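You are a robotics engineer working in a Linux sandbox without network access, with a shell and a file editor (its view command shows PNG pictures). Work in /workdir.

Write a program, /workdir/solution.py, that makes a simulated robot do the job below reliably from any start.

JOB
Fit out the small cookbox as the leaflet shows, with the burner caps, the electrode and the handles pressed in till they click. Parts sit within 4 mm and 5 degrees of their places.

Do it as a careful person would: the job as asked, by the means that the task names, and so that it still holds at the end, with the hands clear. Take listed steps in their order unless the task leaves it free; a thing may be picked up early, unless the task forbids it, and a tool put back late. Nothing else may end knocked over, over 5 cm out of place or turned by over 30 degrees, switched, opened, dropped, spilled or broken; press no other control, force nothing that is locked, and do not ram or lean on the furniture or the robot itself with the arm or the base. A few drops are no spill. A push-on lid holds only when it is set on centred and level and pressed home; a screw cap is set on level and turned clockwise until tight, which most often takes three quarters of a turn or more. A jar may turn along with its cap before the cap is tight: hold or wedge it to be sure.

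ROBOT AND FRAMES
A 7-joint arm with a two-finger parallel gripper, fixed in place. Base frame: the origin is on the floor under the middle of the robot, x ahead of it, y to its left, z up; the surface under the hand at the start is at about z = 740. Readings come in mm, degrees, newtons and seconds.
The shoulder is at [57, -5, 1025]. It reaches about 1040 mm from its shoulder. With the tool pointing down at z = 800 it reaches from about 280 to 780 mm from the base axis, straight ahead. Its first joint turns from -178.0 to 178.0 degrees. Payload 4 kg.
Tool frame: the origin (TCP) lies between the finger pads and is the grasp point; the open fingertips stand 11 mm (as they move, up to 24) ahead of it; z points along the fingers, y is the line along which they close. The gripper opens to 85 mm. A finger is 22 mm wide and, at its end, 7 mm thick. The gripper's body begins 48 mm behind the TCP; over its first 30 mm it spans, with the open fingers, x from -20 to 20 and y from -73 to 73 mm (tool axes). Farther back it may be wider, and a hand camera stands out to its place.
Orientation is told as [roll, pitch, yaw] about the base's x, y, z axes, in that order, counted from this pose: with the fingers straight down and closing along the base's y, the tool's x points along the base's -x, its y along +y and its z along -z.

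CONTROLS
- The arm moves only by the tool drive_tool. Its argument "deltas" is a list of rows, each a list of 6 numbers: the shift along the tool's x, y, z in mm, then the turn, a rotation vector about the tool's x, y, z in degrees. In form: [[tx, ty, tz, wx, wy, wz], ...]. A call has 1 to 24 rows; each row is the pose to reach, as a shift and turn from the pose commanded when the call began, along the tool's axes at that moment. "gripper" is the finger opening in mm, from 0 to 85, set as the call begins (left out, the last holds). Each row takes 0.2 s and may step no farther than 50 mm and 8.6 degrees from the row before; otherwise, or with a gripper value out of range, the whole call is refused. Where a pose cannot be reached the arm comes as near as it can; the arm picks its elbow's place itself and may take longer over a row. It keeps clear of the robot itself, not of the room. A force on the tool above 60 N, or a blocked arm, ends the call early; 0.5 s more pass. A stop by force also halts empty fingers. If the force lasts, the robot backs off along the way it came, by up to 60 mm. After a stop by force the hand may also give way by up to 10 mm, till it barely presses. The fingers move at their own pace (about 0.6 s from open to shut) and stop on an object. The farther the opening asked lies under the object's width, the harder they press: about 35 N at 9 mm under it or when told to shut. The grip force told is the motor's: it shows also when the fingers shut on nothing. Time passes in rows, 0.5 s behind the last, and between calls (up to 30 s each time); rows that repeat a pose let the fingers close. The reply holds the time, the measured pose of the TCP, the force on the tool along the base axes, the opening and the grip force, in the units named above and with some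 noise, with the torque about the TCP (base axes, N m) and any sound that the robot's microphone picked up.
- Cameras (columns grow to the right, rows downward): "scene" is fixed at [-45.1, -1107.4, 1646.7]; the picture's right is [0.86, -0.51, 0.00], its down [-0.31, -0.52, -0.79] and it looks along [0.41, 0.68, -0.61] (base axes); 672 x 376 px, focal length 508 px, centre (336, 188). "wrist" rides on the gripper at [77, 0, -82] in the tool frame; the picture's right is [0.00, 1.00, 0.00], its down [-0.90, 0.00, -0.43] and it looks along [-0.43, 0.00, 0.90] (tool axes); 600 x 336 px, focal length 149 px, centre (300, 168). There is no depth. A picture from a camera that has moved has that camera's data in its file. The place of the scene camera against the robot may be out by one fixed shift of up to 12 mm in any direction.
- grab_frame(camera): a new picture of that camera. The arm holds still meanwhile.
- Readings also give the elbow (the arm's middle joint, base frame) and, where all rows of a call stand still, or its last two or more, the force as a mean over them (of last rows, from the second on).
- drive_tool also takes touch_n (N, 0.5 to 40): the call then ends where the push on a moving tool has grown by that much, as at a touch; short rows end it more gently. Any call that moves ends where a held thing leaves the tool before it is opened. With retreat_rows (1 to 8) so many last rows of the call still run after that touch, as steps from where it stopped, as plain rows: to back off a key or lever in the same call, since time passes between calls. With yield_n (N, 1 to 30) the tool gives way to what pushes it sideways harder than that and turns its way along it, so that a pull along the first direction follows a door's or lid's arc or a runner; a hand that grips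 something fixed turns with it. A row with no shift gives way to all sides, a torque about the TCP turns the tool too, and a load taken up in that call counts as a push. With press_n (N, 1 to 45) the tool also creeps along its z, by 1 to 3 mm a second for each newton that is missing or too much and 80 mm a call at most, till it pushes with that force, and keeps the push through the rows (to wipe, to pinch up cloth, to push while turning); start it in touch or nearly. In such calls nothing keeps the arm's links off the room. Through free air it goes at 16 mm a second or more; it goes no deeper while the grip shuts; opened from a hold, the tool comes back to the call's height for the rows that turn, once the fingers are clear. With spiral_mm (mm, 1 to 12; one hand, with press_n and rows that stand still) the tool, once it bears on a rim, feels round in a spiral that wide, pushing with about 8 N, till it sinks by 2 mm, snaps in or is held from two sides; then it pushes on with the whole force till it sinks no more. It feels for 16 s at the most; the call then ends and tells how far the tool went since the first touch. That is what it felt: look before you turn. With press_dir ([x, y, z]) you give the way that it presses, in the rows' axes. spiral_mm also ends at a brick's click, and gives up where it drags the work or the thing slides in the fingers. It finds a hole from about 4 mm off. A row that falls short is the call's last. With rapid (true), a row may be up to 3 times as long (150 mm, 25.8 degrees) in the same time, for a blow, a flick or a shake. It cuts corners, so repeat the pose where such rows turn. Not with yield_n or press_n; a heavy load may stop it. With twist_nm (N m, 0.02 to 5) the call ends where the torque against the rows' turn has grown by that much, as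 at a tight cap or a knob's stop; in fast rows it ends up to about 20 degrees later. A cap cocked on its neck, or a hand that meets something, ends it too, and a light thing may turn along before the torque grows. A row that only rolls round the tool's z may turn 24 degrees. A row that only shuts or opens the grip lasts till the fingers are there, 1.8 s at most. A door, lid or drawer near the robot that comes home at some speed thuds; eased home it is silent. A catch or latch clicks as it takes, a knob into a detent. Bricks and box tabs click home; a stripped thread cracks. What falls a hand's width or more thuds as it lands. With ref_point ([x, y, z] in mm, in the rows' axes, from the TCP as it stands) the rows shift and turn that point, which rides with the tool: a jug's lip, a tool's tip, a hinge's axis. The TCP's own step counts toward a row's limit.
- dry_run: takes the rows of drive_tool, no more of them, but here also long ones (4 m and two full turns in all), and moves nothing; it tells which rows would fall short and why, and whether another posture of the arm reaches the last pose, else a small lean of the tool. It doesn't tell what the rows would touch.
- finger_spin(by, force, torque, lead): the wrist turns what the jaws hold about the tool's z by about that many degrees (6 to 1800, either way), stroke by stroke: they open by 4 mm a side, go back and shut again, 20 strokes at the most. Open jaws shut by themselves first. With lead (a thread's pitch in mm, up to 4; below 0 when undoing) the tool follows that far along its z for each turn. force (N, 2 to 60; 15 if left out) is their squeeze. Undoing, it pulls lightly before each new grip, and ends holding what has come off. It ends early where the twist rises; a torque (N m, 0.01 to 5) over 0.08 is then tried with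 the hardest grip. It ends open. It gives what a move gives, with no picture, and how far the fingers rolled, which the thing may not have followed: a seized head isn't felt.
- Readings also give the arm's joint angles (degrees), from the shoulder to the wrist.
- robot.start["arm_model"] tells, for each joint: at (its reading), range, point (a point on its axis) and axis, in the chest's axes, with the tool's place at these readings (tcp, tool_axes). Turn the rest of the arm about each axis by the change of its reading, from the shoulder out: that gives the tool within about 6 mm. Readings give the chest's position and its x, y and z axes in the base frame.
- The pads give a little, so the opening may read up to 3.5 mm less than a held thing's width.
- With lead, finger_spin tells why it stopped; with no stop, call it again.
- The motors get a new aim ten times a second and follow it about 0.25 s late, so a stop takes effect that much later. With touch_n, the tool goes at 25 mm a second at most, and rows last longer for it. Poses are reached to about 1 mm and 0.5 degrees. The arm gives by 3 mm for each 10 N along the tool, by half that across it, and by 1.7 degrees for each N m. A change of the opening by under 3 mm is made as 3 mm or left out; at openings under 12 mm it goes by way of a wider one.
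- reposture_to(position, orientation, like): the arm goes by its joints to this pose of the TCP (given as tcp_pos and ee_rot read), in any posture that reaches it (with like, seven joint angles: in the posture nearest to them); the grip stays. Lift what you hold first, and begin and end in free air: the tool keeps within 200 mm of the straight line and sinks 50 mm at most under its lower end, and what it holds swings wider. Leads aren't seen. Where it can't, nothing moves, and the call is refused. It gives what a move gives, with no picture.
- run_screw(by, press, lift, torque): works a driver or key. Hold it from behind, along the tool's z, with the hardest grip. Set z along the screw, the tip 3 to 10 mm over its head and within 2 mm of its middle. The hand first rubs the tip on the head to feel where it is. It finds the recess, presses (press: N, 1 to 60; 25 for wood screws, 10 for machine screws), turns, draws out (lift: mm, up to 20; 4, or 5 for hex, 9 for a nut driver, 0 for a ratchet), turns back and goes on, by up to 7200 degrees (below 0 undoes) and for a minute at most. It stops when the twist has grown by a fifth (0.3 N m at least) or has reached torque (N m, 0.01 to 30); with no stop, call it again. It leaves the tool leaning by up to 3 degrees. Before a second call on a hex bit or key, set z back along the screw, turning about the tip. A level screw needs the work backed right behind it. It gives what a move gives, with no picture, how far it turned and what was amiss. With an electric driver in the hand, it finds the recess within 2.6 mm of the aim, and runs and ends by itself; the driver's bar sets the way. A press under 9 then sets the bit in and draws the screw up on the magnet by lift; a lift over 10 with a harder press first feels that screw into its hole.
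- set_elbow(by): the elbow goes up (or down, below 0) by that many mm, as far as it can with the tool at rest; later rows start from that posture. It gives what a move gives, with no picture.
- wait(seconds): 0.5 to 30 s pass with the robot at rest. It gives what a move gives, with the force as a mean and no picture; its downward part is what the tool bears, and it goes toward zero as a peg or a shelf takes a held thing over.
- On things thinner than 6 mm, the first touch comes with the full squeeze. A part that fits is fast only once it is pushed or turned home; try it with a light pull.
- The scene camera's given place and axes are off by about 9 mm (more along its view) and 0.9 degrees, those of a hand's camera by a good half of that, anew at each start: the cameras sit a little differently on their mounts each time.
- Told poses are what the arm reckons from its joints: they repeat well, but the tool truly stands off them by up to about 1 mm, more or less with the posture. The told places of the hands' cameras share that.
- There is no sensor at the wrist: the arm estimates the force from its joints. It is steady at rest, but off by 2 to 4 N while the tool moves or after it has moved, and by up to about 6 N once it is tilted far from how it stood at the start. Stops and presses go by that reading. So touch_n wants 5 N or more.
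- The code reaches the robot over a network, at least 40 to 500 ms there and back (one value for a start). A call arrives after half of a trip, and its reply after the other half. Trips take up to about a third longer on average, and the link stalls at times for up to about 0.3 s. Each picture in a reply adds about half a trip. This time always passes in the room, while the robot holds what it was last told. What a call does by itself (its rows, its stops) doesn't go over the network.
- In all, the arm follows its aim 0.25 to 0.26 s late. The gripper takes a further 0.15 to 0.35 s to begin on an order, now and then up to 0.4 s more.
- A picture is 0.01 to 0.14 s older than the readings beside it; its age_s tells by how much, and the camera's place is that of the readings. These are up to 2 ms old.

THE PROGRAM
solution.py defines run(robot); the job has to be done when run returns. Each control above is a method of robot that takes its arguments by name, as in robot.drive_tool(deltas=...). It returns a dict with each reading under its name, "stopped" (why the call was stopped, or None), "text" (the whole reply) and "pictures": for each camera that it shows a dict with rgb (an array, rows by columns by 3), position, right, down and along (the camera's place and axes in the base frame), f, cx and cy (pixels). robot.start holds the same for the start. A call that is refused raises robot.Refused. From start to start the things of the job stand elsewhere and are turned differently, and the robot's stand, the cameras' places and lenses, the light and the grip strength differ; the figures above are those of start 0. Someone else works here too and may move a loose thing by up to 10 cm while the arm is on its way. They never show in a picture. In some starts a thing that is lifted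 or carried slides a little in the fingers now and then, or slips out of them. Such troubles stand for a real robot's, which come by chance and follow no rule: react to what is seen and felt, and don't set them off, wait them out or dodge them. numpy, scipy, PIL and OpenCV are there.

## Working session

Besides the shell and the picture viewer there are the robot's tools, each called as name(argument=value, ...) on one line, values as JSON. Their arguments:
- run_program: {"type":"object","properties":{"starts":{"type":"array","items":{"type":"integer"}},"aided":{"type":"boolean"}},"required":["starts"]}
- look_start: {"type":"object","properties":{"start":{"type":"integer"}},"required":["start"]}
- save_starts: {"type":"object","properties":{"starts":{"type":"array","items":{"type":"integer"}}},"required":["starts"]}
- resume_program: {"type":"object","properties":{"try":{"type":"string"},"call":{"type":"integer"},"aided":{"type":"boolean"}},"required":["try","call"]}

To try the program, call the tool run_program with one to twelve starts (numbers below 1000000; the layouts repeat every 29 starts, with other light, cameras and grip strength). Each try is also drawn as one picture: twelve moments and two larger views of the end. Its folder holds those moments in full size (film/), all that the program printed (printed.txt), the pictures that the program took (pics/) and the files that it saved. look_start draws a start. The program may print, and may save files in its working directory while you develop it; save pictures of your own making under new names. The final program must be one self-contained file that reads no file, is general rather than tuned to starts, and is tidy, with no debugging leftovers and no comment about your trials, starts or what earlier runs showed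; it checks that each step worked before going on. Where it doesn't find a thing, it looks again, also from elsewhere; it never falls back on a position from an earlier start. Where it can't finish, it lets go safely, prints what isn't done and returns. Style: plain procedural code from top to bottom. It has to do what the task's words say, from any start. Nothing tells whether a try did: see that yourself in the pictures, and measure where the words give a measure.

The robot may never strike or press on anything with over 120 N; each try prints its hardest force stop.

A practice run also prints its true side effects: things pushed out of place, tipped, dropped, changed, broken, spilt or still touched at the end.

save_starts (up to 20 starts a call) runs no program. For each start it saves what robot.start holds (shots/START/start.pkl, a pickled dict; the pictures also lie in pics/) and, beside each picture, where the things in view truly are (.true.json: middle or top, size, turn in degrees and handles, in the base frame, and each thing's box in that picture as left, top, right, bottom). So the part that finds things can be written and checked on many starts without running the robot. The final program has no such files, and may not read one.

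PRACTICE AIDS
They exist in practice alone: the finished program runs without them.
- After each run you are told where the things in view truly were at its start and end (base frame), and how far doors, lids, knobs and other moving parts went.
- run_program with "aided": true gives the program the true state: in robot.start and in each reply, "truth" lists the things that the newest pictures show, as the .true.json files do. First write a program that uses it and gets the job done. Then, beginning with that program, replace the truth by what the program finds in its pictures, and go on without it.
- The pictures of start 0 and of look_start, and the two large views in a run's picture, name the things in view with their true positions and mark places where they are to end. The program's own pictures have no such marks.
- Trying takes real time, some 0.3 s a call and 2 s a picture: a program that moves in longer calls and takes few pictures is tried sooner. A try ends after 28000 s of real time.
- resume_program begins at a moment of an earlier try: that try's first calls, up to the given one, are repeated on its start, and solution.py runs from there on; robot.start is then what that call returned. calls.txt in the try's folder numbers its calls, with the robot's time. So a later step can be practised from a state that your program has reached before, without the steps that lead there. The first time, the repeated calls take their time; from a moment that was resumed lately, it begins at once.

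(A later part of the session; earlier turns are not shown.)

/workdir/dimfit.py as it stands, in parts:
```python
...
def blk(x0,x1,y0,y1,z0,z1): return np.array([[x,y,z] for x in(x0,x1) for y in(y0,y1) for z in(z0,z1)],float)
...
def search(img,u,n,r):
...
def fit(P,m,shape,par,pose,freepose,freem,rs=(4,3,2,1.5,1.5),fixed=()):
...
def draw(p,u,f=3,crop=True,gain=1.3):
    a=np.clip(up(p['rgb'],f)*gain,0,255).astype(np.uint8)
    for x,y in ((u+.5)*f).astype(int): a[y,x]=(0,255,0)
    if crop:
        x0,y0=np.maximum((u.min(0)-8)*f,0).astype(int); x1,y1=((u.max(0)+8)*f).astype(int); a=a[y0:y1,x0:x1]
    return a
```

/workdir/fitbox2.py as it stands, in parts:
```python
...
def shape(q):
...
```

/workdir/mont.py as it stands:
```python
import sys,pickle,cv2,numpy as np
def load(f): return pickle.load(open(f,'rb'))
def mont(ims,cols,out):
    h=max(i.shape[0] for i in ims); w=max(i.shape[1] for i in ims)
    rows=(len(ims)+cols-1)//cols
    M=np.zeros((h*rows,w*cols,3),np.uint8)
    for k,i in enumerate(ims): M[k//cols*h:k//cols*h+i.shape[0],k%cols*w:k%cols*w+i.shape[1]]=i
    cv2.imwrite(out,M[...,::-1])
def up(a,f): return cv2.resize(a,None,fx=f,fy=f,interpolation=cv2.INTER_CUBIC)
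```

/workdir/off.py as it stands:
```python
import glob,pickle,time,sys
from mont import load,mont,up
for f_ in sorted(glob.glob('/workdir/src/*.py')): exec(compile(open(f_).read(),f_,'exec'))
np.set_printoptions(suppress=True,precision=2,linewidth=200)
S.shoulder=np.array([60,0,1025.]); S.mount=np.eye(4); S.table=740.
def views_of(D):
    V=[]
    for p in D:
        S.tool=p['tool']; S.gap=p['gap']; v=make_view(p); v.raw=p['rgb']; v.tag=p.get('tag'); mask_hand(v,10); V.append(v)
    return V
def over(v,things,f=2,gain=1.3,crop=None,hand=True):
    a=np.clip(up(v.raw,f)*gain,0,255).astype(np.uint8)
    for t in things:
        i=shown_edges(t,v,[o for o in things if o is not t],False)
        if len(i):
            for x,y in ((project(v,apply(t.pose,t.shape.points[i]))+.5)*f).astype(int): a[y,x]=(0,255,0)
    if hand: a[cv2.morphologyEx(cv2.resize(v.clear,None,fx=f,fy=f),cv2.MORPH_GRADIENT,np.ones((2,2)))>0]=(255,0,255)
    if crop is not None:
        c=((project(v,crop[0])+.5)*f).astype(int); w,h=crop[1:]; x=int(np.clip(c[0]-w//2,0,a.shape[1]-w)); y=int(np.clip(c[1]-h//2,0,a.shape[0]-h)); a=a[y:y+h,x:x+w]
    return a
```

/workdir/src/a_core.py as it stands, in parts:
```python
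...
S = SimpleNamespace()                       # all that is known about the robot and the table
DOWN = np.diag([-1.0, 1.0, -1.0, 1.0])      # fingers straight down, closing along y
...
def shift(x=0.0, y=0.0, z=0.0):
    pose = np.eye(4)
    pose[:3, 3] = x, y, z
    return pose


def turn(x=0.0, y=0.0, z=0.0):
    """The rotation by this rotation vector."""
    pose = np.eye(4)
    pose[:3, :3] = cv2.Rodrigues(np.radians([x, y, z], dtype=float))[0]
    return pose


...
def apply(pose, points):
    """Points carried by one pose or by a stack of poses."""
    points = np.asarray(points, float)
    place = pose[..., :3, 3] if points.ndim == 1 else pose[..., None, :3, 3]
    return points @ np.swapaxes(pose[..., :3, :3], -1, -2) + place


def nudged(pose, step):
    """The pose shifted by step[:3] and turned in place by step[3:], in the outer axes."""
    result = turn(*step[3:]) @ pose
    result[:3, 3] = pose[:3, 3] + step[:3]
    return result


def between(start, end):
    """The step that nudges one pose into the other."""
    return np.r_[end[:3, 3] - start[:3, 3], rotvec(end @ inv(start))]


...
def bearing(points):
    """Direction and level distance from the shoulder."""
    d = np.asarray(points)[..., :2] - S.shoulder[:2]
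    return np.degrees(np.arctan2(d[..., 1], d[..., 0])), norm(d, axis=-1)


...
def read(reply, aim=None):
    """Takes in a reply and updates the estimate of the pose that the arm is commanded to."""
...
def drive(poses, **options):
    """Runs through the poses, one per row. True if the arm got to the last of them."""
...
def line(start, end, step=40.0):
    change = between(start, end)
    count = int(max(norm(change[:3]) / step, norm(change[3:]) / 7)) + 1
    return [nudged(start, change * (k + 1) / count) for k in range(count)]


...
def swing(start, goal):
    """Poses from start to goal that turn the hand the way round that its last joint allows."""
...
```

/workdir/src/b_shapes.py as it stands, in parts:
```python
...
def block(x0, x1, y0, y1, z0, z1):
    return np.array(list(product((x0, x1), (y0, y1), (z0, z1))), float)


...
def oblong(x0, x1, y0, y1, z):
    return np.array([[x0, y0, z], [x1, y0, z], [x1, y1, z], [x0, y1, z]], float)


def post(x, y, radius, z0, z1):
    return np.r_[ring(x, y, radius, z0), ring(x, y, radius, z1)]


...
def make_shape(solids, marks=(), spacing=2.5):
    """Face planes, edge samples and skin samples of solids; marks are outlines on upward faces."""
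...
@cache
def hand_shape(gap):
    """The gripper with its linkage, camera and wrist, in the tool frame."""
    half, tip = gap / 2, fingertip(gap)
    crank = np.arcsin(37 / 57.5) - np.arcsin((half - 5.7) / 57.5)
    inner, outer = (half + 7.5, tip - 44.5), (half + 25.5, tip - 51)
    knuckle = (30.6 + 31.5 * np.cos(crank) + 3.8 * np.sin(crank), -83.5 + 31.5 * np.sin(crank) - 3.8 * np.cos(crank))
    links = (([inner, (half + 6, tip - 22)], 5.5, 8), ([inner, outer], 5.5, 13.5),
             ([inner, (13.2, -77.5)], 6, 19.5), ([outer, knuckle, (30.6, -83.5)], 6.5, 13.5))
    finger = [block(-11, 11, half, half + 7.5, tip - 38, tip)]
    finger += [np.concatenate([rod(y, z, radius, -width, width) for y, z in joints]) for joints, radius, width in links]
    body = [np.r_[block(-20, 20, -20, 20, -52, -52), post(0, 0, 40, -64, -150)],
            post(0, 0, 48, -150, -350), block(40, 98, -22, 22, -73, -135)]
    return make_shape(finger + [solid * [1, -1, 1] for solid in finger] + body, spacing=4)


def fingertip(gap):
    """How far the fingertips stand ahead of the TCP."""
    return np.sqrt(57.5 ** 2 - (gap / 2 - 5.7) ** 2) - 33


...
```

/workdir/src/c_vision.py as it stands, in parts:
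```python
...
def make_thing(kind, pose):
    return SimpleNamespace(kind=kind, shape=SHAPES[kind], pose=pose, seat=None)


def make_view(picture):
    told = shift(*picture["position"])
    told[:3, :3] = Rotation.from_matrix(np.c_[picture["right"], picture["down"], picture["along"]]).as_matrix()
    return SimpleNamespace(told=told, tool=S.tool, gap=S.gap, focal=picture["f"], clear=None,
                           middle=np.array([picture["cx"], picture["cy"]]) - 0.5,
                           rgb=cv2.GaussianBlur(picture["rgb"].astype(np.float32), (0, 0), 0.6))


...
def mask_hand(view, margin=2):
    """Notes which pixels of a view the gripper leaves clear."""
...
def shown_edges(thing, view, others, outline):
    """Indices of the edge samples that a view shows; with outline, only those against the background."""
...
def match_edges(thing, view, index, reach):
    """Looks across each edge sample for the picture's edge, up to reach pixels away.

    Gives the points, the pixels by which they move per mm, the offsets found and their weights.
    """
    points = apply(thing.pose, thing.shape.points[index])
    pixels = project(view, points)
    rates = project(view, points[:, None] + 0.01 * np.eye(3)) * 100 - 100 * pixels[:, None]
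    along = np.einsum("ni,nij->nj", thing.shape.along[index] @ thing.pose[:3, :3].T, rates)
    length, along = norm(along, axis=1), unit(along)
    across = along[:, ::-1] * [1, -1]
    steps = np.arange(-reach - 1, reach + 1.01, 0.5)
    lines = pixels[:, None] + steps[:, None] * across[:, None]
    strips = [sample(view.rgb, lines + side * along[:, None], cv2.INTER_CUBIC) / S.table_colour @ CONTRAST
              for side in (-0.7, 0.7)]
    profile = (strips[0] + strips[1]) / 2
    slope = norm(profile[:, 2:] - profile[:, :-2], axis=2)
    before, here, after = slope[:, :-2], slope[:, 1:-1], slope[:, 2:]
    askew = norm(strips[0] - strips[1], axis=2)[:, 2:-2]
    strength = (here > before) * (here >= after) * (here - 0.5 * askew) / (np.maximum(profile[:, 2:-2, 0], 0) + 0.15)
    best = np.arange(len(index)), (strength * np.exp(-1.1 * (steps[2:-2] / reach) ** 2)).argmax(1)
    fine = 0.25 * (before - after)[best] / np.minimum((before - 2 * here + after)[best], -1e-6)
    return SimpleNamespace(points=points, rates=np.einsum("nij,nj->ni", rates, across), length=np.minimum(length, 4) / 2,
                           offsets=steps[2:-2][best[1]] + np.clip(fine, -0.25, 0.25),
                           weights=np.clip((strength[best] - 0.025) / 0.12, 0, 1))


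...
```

View /workdir/v/a.png

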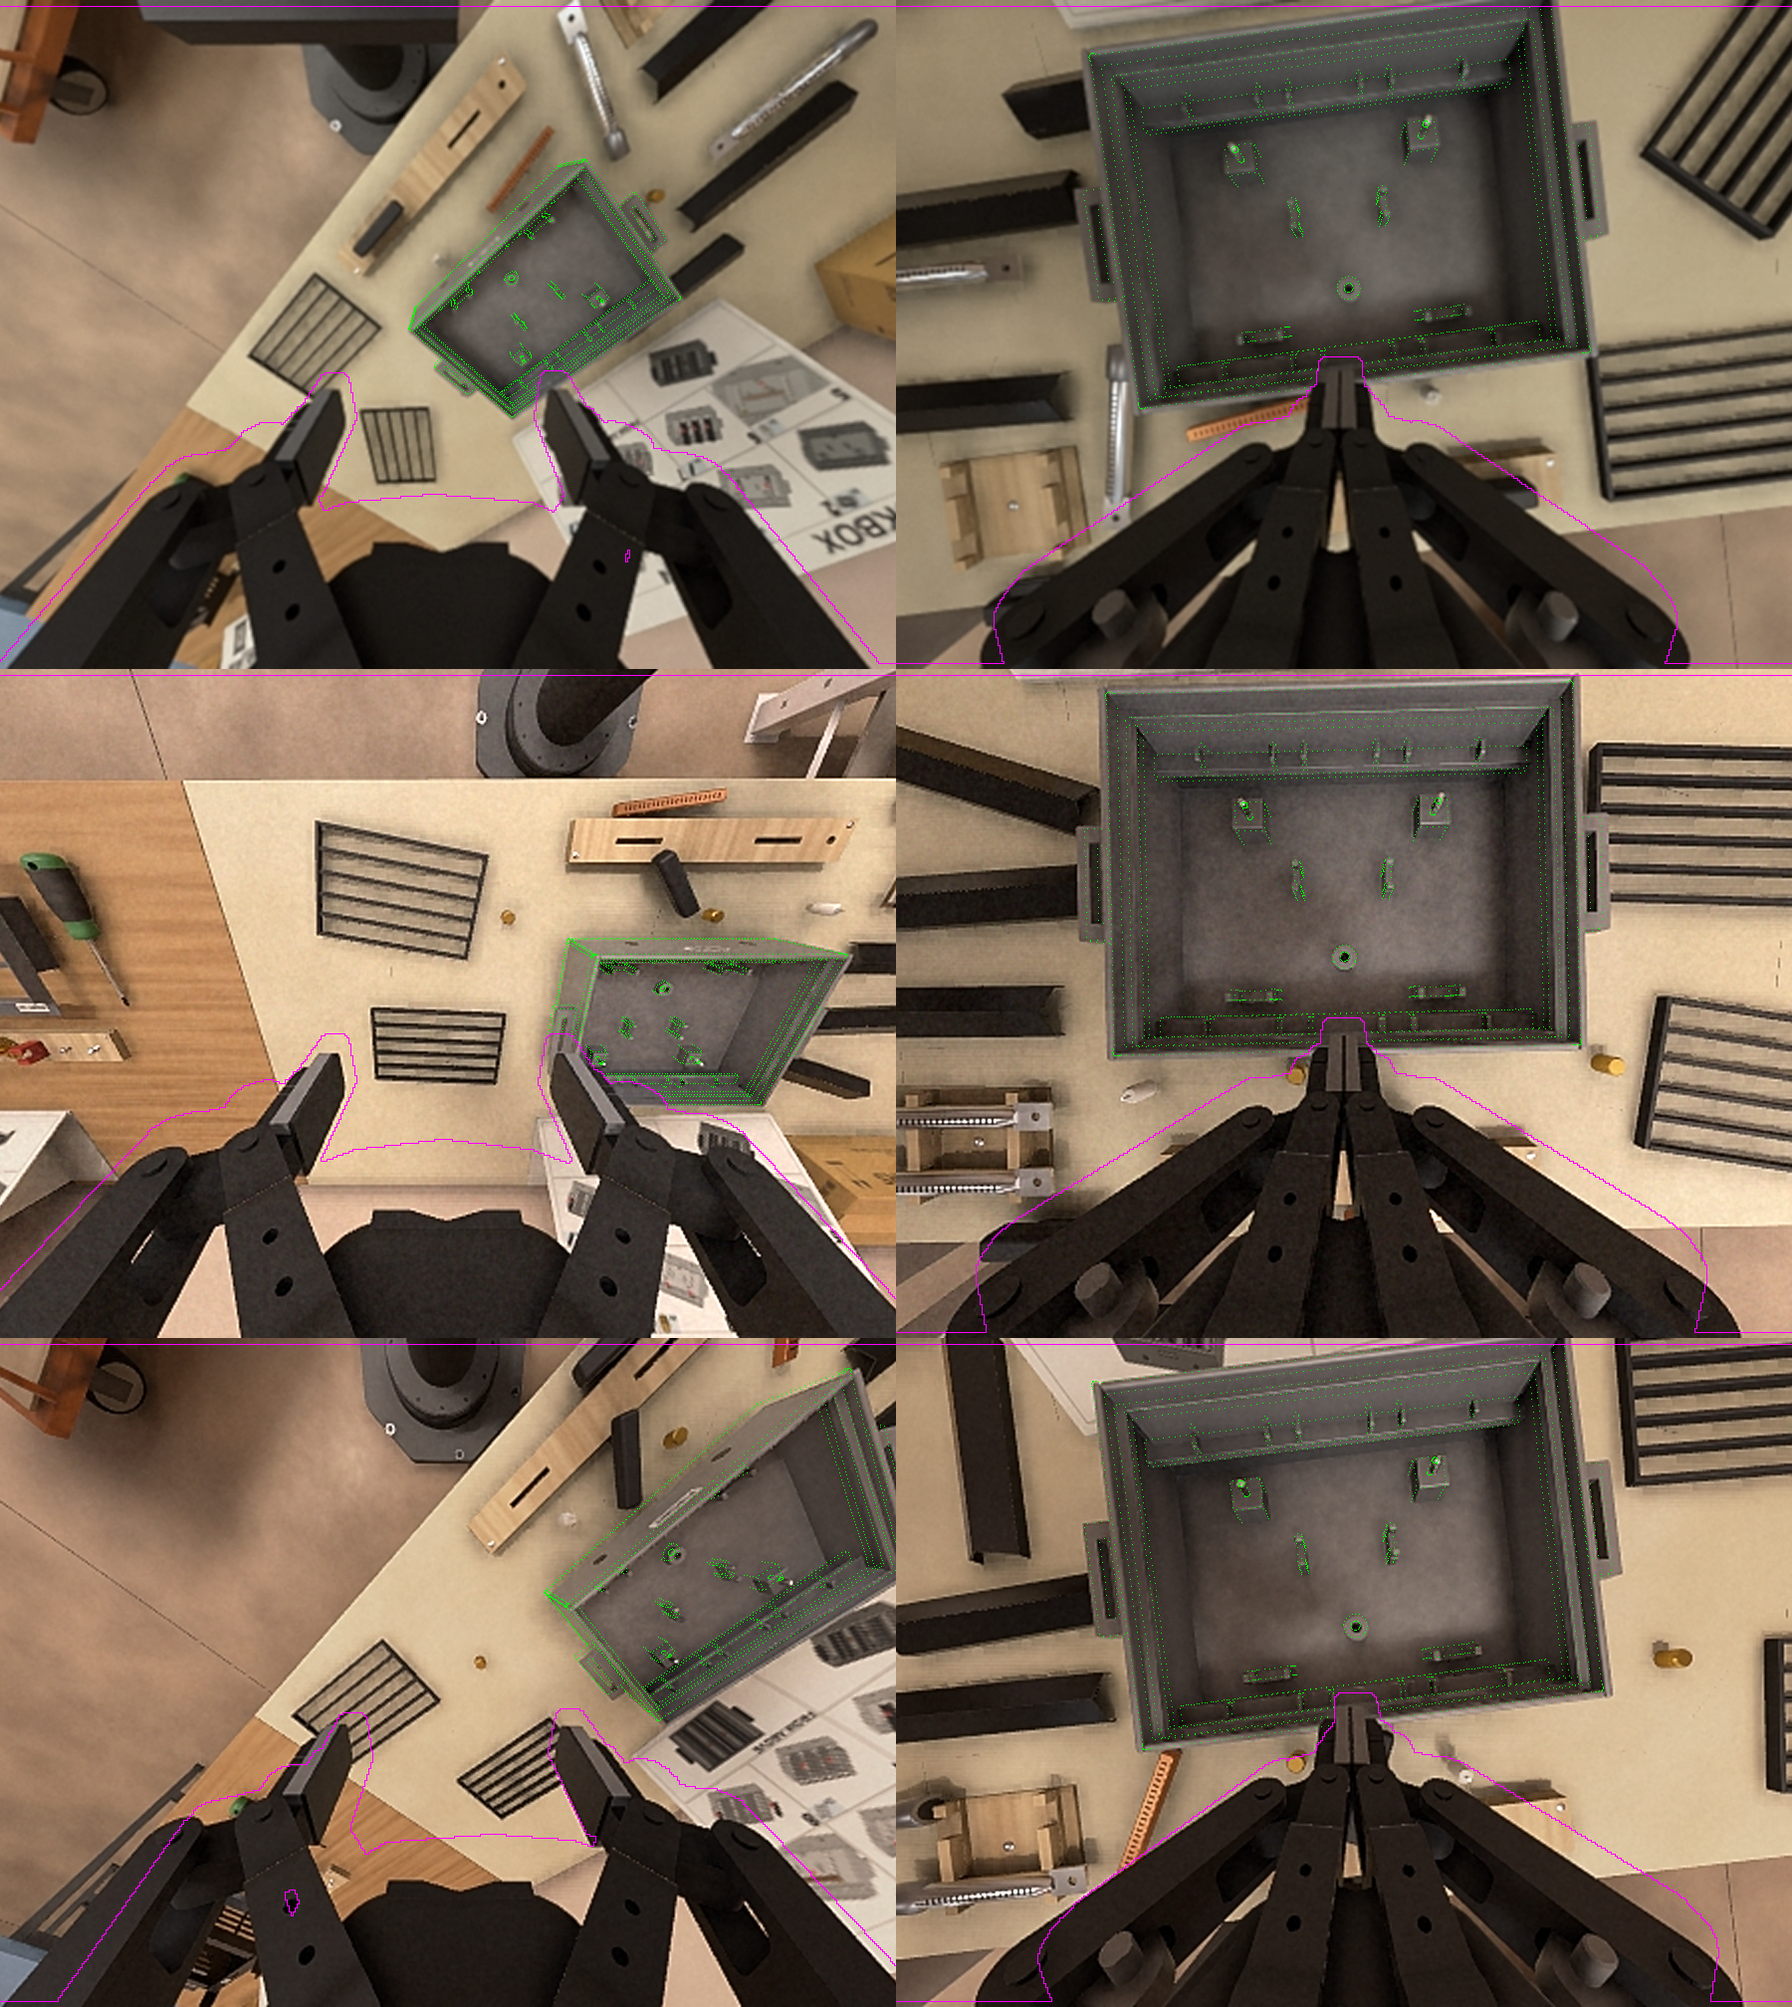

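```bash
cd /workdir && cat > t2.py <<'EOF'
import dimfit
from dimfit import *
from types import SimpleNamespace as NS
_,_,m=load('box2.pkl')
P=[load('runs/007_start2/b%d.pkl'%k) for k in range(58)]
c=np.mean([p['R'].T@(p['position']-p['tcp']) for p in P],0); ax={k:np.mean([p['R'].T@p[k] for p in P],0) for k in('right','down','along')}
print(np.mean([p['gap'] for p in P]),np.std([p['gap'] for p in P]))
p=dict(P[0]); p.update(ax); p['position']=c; p['rgb']=np.percentile([q['rgb'] for q in P],75,axis=0).astype(np.uint8)
dimfit.free=lambda u:(u[:,1]<262)
def pads(q):
    o=NS(**q)
    F=[blk(-o.w,o.w,o.h,o.o,o.b,o.tip), np.r_[blk(-o.w2,o.w2,o.o-1,o.o+.1,o.t2,o.t2),blk(-o.w2,o.w2,o.o-1,o.o2,o.t3,-35)]]
    return F+[f*[1,-1,1] for f in F],[]
q,pose,_,O=fit([p],m,pads,dict(w=11,tip=11,h=42.6,o=49,b=-27,w2=8,o2=56,t2=5,t3=-10),[0]*6,[1,2,1e-5,1e-5,1e-5,1e-5],[1e-5]*8,rs=(3,2,2,1.5,1.5),fixed=('w','w2'))
a=draw(*O[0],f=9,gain=2.2)
p['rgb']=(np.sqrt(p['rgb']/255)*255).astype(np.uint8)
mont([a,up(p['rgb'][180:336,130:470],5)],1,'v/a.png')
EOF
python t2.py
```

```text
85.10000000000002 2.842170943040401e-14
tip=11.5(1.0) h=42.7(0.4) o=49.2(0.6) b=-25.9(0.6) o2=55.1(0.6) t2=4.5(2.7) t3=-9.1(2.0)
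pose [ 0.27 -0.04  0.    0.    0.    0.  ] m [-0.92 -3.3  -6.79 -0.65  0.22 -0.16  0.    0.  ] med 0.102
```

View /workdir/v/a.png

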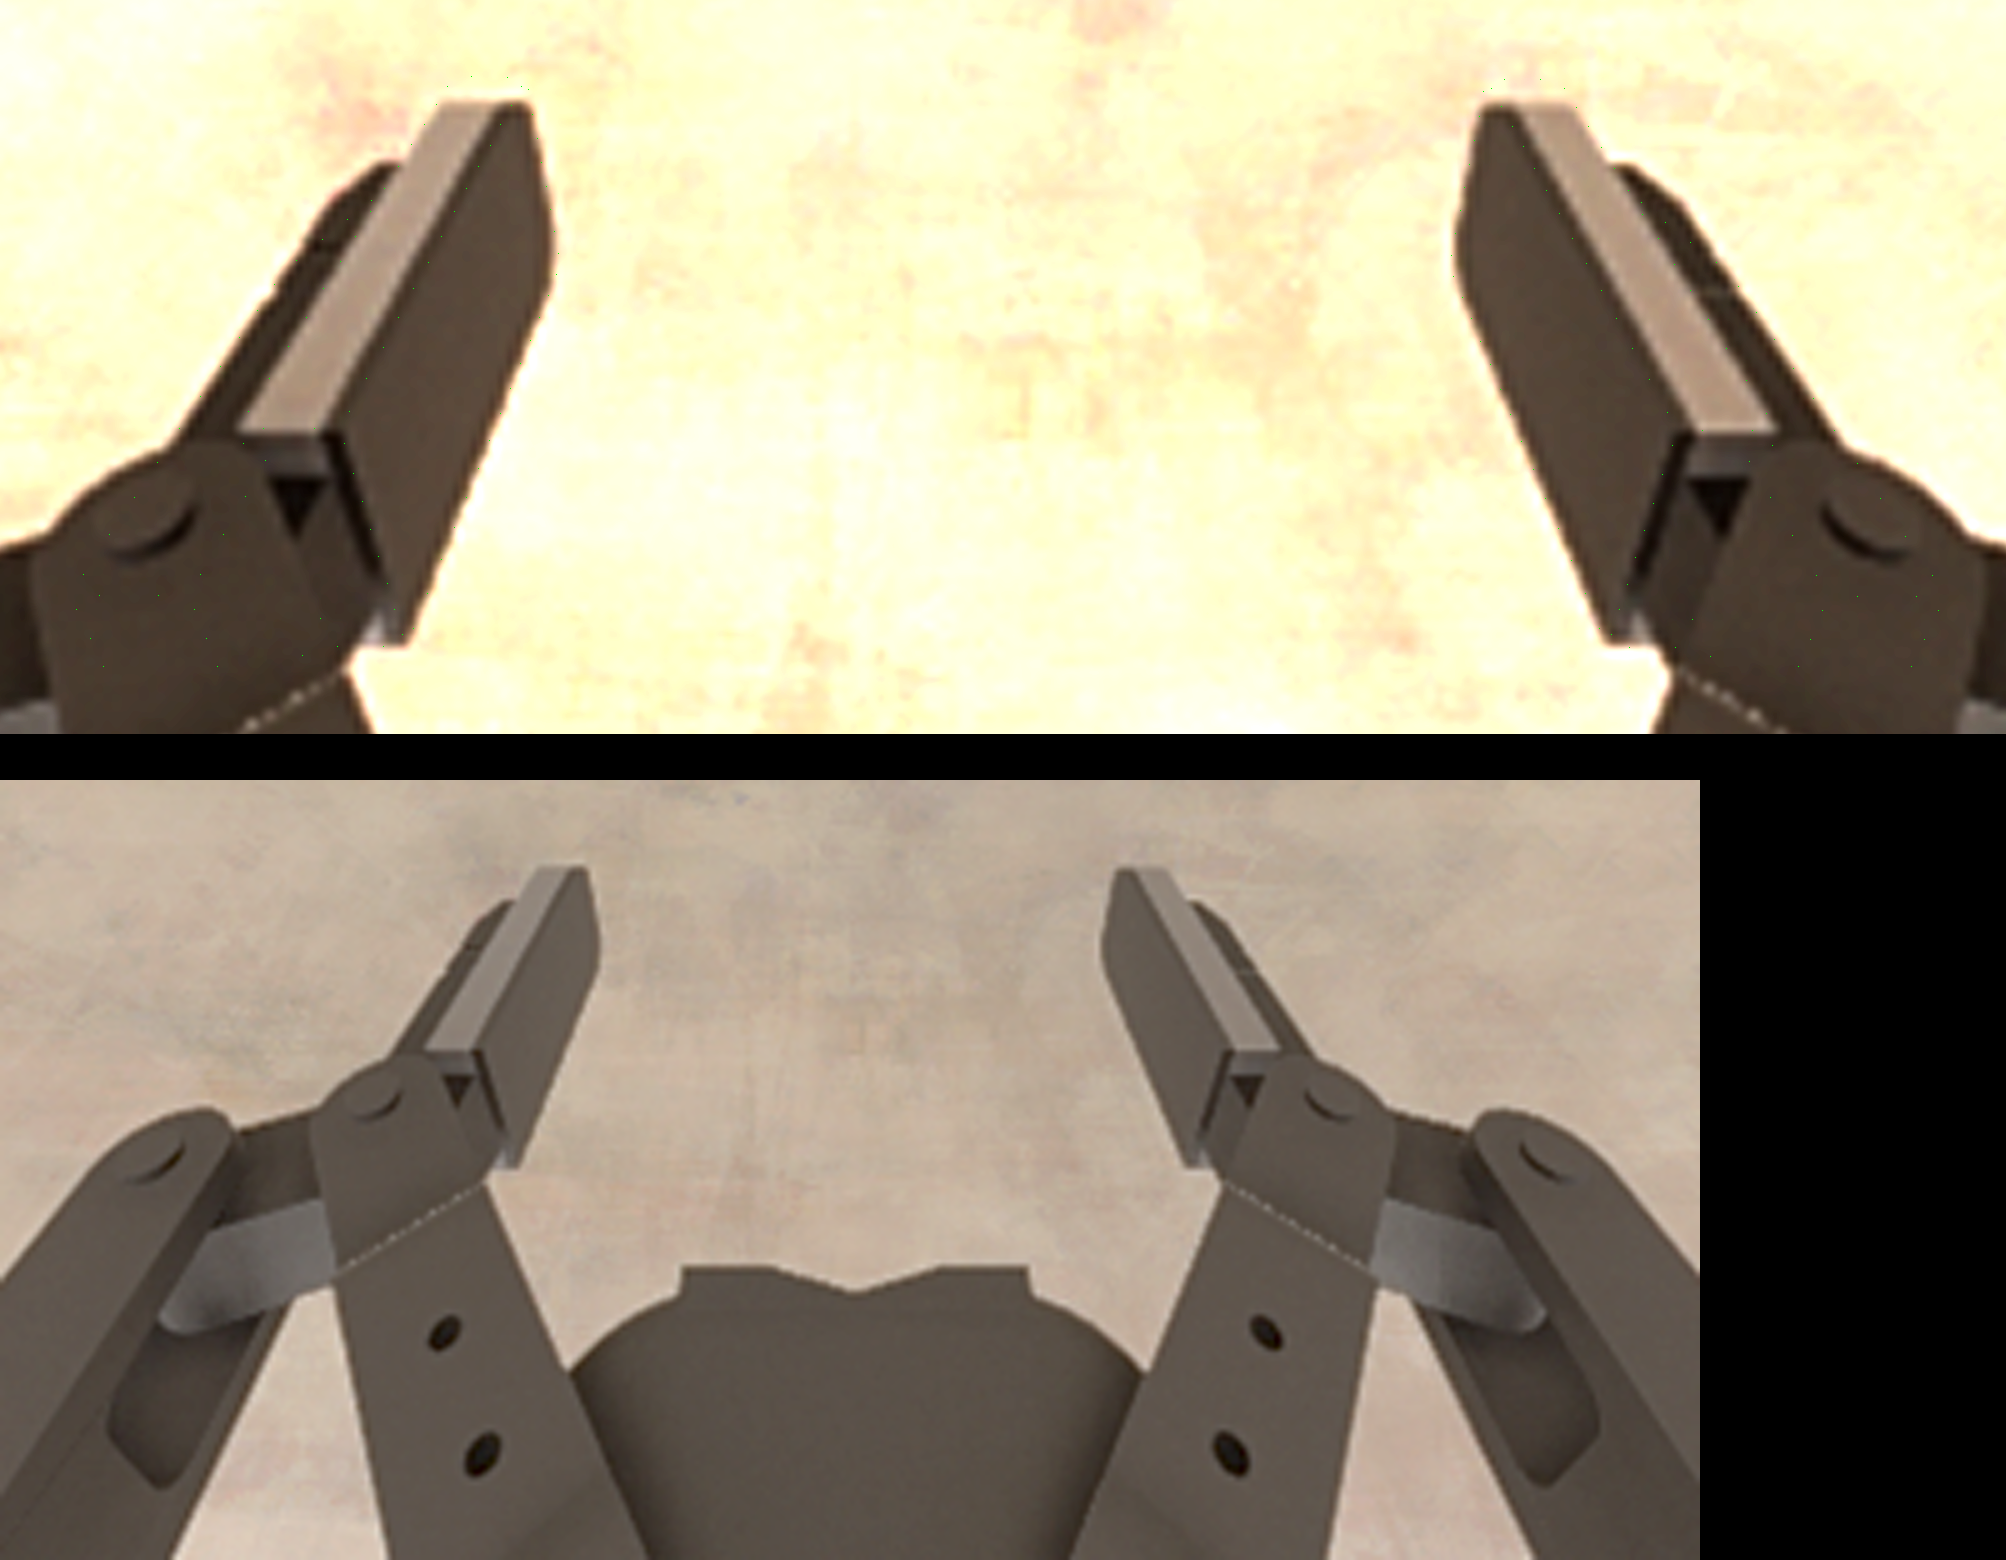

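```bash
cd /workdir && cat > ed.py <<'EOF'
import glob
def rep(a,b,n=1):
    hits=[f for f in sorted(glob.glob('/workdir/src/*.py')) if a in open(f).read()]
    assert len(hits)>=1,('missing',a[:80])
    tot=sum(open(f).read().count(a) for f in hits)
    assert n==0 or tot==n,('count',tot,a[:80])
    for f in hits:
        s=open(f).read(); open(f,'w').write(s.replace(a,b))
def fn(text,after=None):
    import re
    text=text.strip('\n'); name=re.search(r'^def (\w+)',text,re.M).group(1)
    for f in sorted(glob.glob('/workdir/src/*.py')):
        s=open(f).read(); m=re.search(r'^(@\w+\n)?def %s\(.*?\n\n\n'%(after or name),s,re.M|re.S)
        if m:
            open(f,'w').write(s[:m.end() if after else m.start()]+text+'\n\n\n'+s[m.end():]); return
    raise SystemExit('no fn '+name)
def rm(name):
    import re
    for f in sorted(glob.glob('/workdir/src/*.py')):
        s=open(f).read(); m=re.search(r'^(@\w+\n)?def %s\(.*?\n\n\n'%name,s,re.M|re.S)
        if m: open(f,'w').write(s[:m.start()]+s[m.end():]); return
    raise SystemExit('no fn '+name)
EOF
python - <<'EOF'
from ed import *
fn('''
def pads_shape(gap):
    """The finger pads as the camera sees them, with their rounded tips and the brackets behind them."""
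    half, tip = gap / 2, fingertip(gap)
    ends = [post(x, tip - 4.5, 4.5, half, half + 6.5)[:, [0, 2, 1]] for x in (-6.5, 6.5)]
    finger = [np.concatenate([*ends, oblong(-11, 11, half, half + 6.5, tip - 37)]),
              np.r_[oblong(-8, 8, half + 6, half + 8, tip - 11), block(-8, 8, half + 6, half + 12.5, tip - 19, tip - 44)]]
    return make_shape(finger + [solid * [1, -1, 1] for solid in finger], spacing=1.5)
''','hand_shape')
rep("post(0, 0, 40, -64, -150)","post(0, 0, 39, -66, -150)")
rep("block(-20, 20, -20, 20, -52, -52)","oblong(-22, 22, -14, 14, -56)")
fn('''
def fit(thing, views, spread, reaches=(3, 2, 1.5), others=(), axes=np.eye(4), trust=0):
    """Moves a thing till its edges match the views, and returns the share of them that is borne out.

    spread tells how far it may be off, as shifts along and turns about the given axes.
    With trust, the camera mount is corrected too, and the views count that much toward it.
    """
    prior = np.diag(1 / np.square([*spread, *[1e-4] * 6]))
    if trust:
        prior[6:, 6:] = S.mount_certainty / trust
    moved = np.zeros(12)
    for reach in reaches:
        rows, matches = [], []
        for view in views:
            index = shown_edges(thing, view, others, reach > 3)
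            if len(index):
                match, lens = match_edges(thing, view, index, reach), view.told @ S.mount
                swings = [np.radians(np.cross(match.points - pose[:3, 3], match.rates)) for pose in (thing.pose, lens)]
                rows.append(np.c_[match.rates @ axes[:3, :3], swings[0] @ axes[:3, :3],
                                  -match.rates @ lens[:3, :3], -swings[1] @ lens[:3, :3]])
                matches.append((match.offsets, match.weights, match.length))
        if not rows:
            return 0.0
        rows, (offsets, weights, length) = np.concatenate(rows), np.concatenate(matches, axis=1)
        step = np.zeros(12)
        for scale in reach * np.array([1, 0.6, 0.4, 0.3, 0.25, 0.25, 0.25]):
            weighted = rows.T * weights * length / (1 + ((offsets - rows @ step) / scale) ** 2)
            step = np.linalg.solve(weighted @ rows + prior, weighted @ offsets - prior @ moved)
        moved += step
        thing.pose = nudged(thing.pose, (step[:6].reshape(2, 3) @ axes[:3, :3].T).ravel())
        S.mount = S.mount @ nudged(np.eye(4), step[6:] * bool(trust))
    if trust:
        S.mount_certainty = trust * inv(inv(weighted @ rows + prior)[6:, 6:])
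    return np.average(weights * np.exp(-((offsets - rows @ step) / 0.9) ** 2), weights=length)
''')
rep('''    strength = (here > before) * (here >= after) * (here - 0.5 * askew) / (np.maximum(profile[:, 2:-2, 0], 0) + 0.15)
    best = np.arange(len(index)), (strength * np.exp(-1.1 * (steps[2:-2] / reach) ** 2)).argmax(1)
''','''    light = np.maximum(profile[:, 2:-2, 0], 0) + 0.15
    strength = (here > before) * (here >= after) * (here - 0.5 * askew) / light
    best = np.arange(len(index)), (strength * light ** 0.6 * np.exp(-1.1 * (steps[2:-2] / reach) ** 2)).argmax(1)
''')
EOF
cat > src/d_find.py <<'EOF'
def calibrate_on_fingers(views):
    """Finds how the camera sits on its mount from the open fingers, which stay put in all these views."""
    still = SimpleNamespace(**vars(views[0]))
    offsets = [between(inv(still.tool) @ still.told, inv(view.tool) @ view.told) for view in views]
    S.camera = nudged(inv(still.tool) @ still.told, np.mean(offsets, axis=0))
    still.told, still.clear = S.camera, np.ones_like(still.clear)
    still.rgb = np.percentile([view.rgb for view in views], 80, axis=0).astype(np.float32)
    pads = SimpleNamespace(shape=pads_shape(still.gap), pose=np.eye(4))
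    links = SimpleNamespace(shape=make_shape(hand_shape(round(still.gap)).solids[3:9:5]), pose=np.eye(4))
    S.mount, S.mount_certainty = np.eye(4), np.diag(1 / np.square([5, 5, 6, 0.5, 0.5, 0.5]))
    fit(pads, [still], [1e-4] * 6, (16, 12, 8, 5, 4), [links], trust=0.01)
    return fit(pads, [still], [1e-4] * 6, (3, 2, 1.5), [links], trust=4)


EOF
cat > collect.py <<'EOF'
import pickle
def go(goal, **o):
    path=swing(S.aim,goal); full=[]; a=S.aim
    for p in path: full+=line(a,p); a=p
    ok=drive(full,**o)
    if not ok: print(S.reply['text'])
def vp(target,dist,spin=0,out=0,side=0):
    az,r=bearing(target)
    return shift(*target)@turn(z=az)@turn(side,-out,0)@turn(z=180+spin)@DOWN@shift(-77,0,81-dist)
BOXES=pickle.load(open('/workdir/boxes.pkl','rb'))
def run(robot):
    S.robot=robot; S.heard=''; read(robot.start); S.shoulder=np.array([60,0,1025.])
    D=[]
    def keep(r,tag):
        p=dict(r['pictures']['wrist']); p.update(tool=S.tool,gap=S.gap,tag=tag,truth=r.get('truth')); D.append(p)
    def snap(tag): keep(robot.grab_frame(camera='wrist'),tag)
    keep(robot.start,'start')
    B=min(BOXES,key=lambda b:norm(b[0]-S.tool[:3,3]))[1]
    az,r=bearing(S.tool[:3,3])
    for da,sp in((0,80),(0,0)):
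        go(vp(apply(shift(60,0,0)@turn(z=az+da),[520,0,740]),400,sp,12)); snap('high')
    c=apply(B,[0,0,50])
    for d,sp,out,side in((270,0,0,0),(220,70,0,15),(210,150,0,0),(220,0,25,0),(210,-150,0,0),(220,-70,0,-15)):
        go(vp(c,d,sp,out,side)@shift(35,0,0)); snap('cal')
    for x,y in((-190,0),(-180,-230),(-170,-440),(90,-440),(60,-250),(60,250),(110,440),(-170,480),(-200,340),(-180,180)):
        t=apply(B,[x,y,0]); az,r=bearing(t)
        go(vp(t,245,0,np.clip((r-660)/8,0,28)+np.clip((r-310)/4,-20,0))@shift(20,0,0),gripper=0); snap('sur')
    pickle.dump(D,open('views.pkl','wb'))
EOF
cat > t3.py <<'EOF'
from off import *
# rough box poses per layout from the start pictures, for data collection only
import json
out=[]; ims=[]
S.table_colour=np.array([150,130,105.])
for s in range(29):
    d=load(f'shots/{s}/start.pkl'); S.heard=''; read(d); v=make_view(d['pictures']['wrist']); v.raw=d['pictures']['wrist']['rgb']; mask_hand(v,10)
    w=make_view(d['pictures']['scene']); w.clear=np.ones(w.rgb.shape[:2],np.uint8)
    T=[t for c in('scene','wrist') for t in json.load(open(f'shots/{s}/pics/000_{c}.true.json'))['things']]
    b=[t for t in T if t['name']=='small cookbox']
    if b: B=shift(*b[0]['centre'][:2],740)@turn(z=b[0]['yaw']+90)
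    else:
        x,y,a={3:(669,-59,0),5:(719,-59,0),6:(619,-59,0),8:(619,-109,0),12:(619,-109,0),17:(396,-479,-45),21:(669,-9,0),25:(619,91,0),26:(669,-59,0)}[s]; B=shift(x,y,740)@turn(z=a)
        ims.append(over(v,[make_thing('box',B)],1,hand=False))
    out.append((S.tool[:3,3],B))
pickle.dump(out,open('boxes.pkl','wb')); mont(ims,3,'v/a.png')
EOF
python t3.py; cat src/a_core.py collect.py > solution.py
```

```text
(no output)
```

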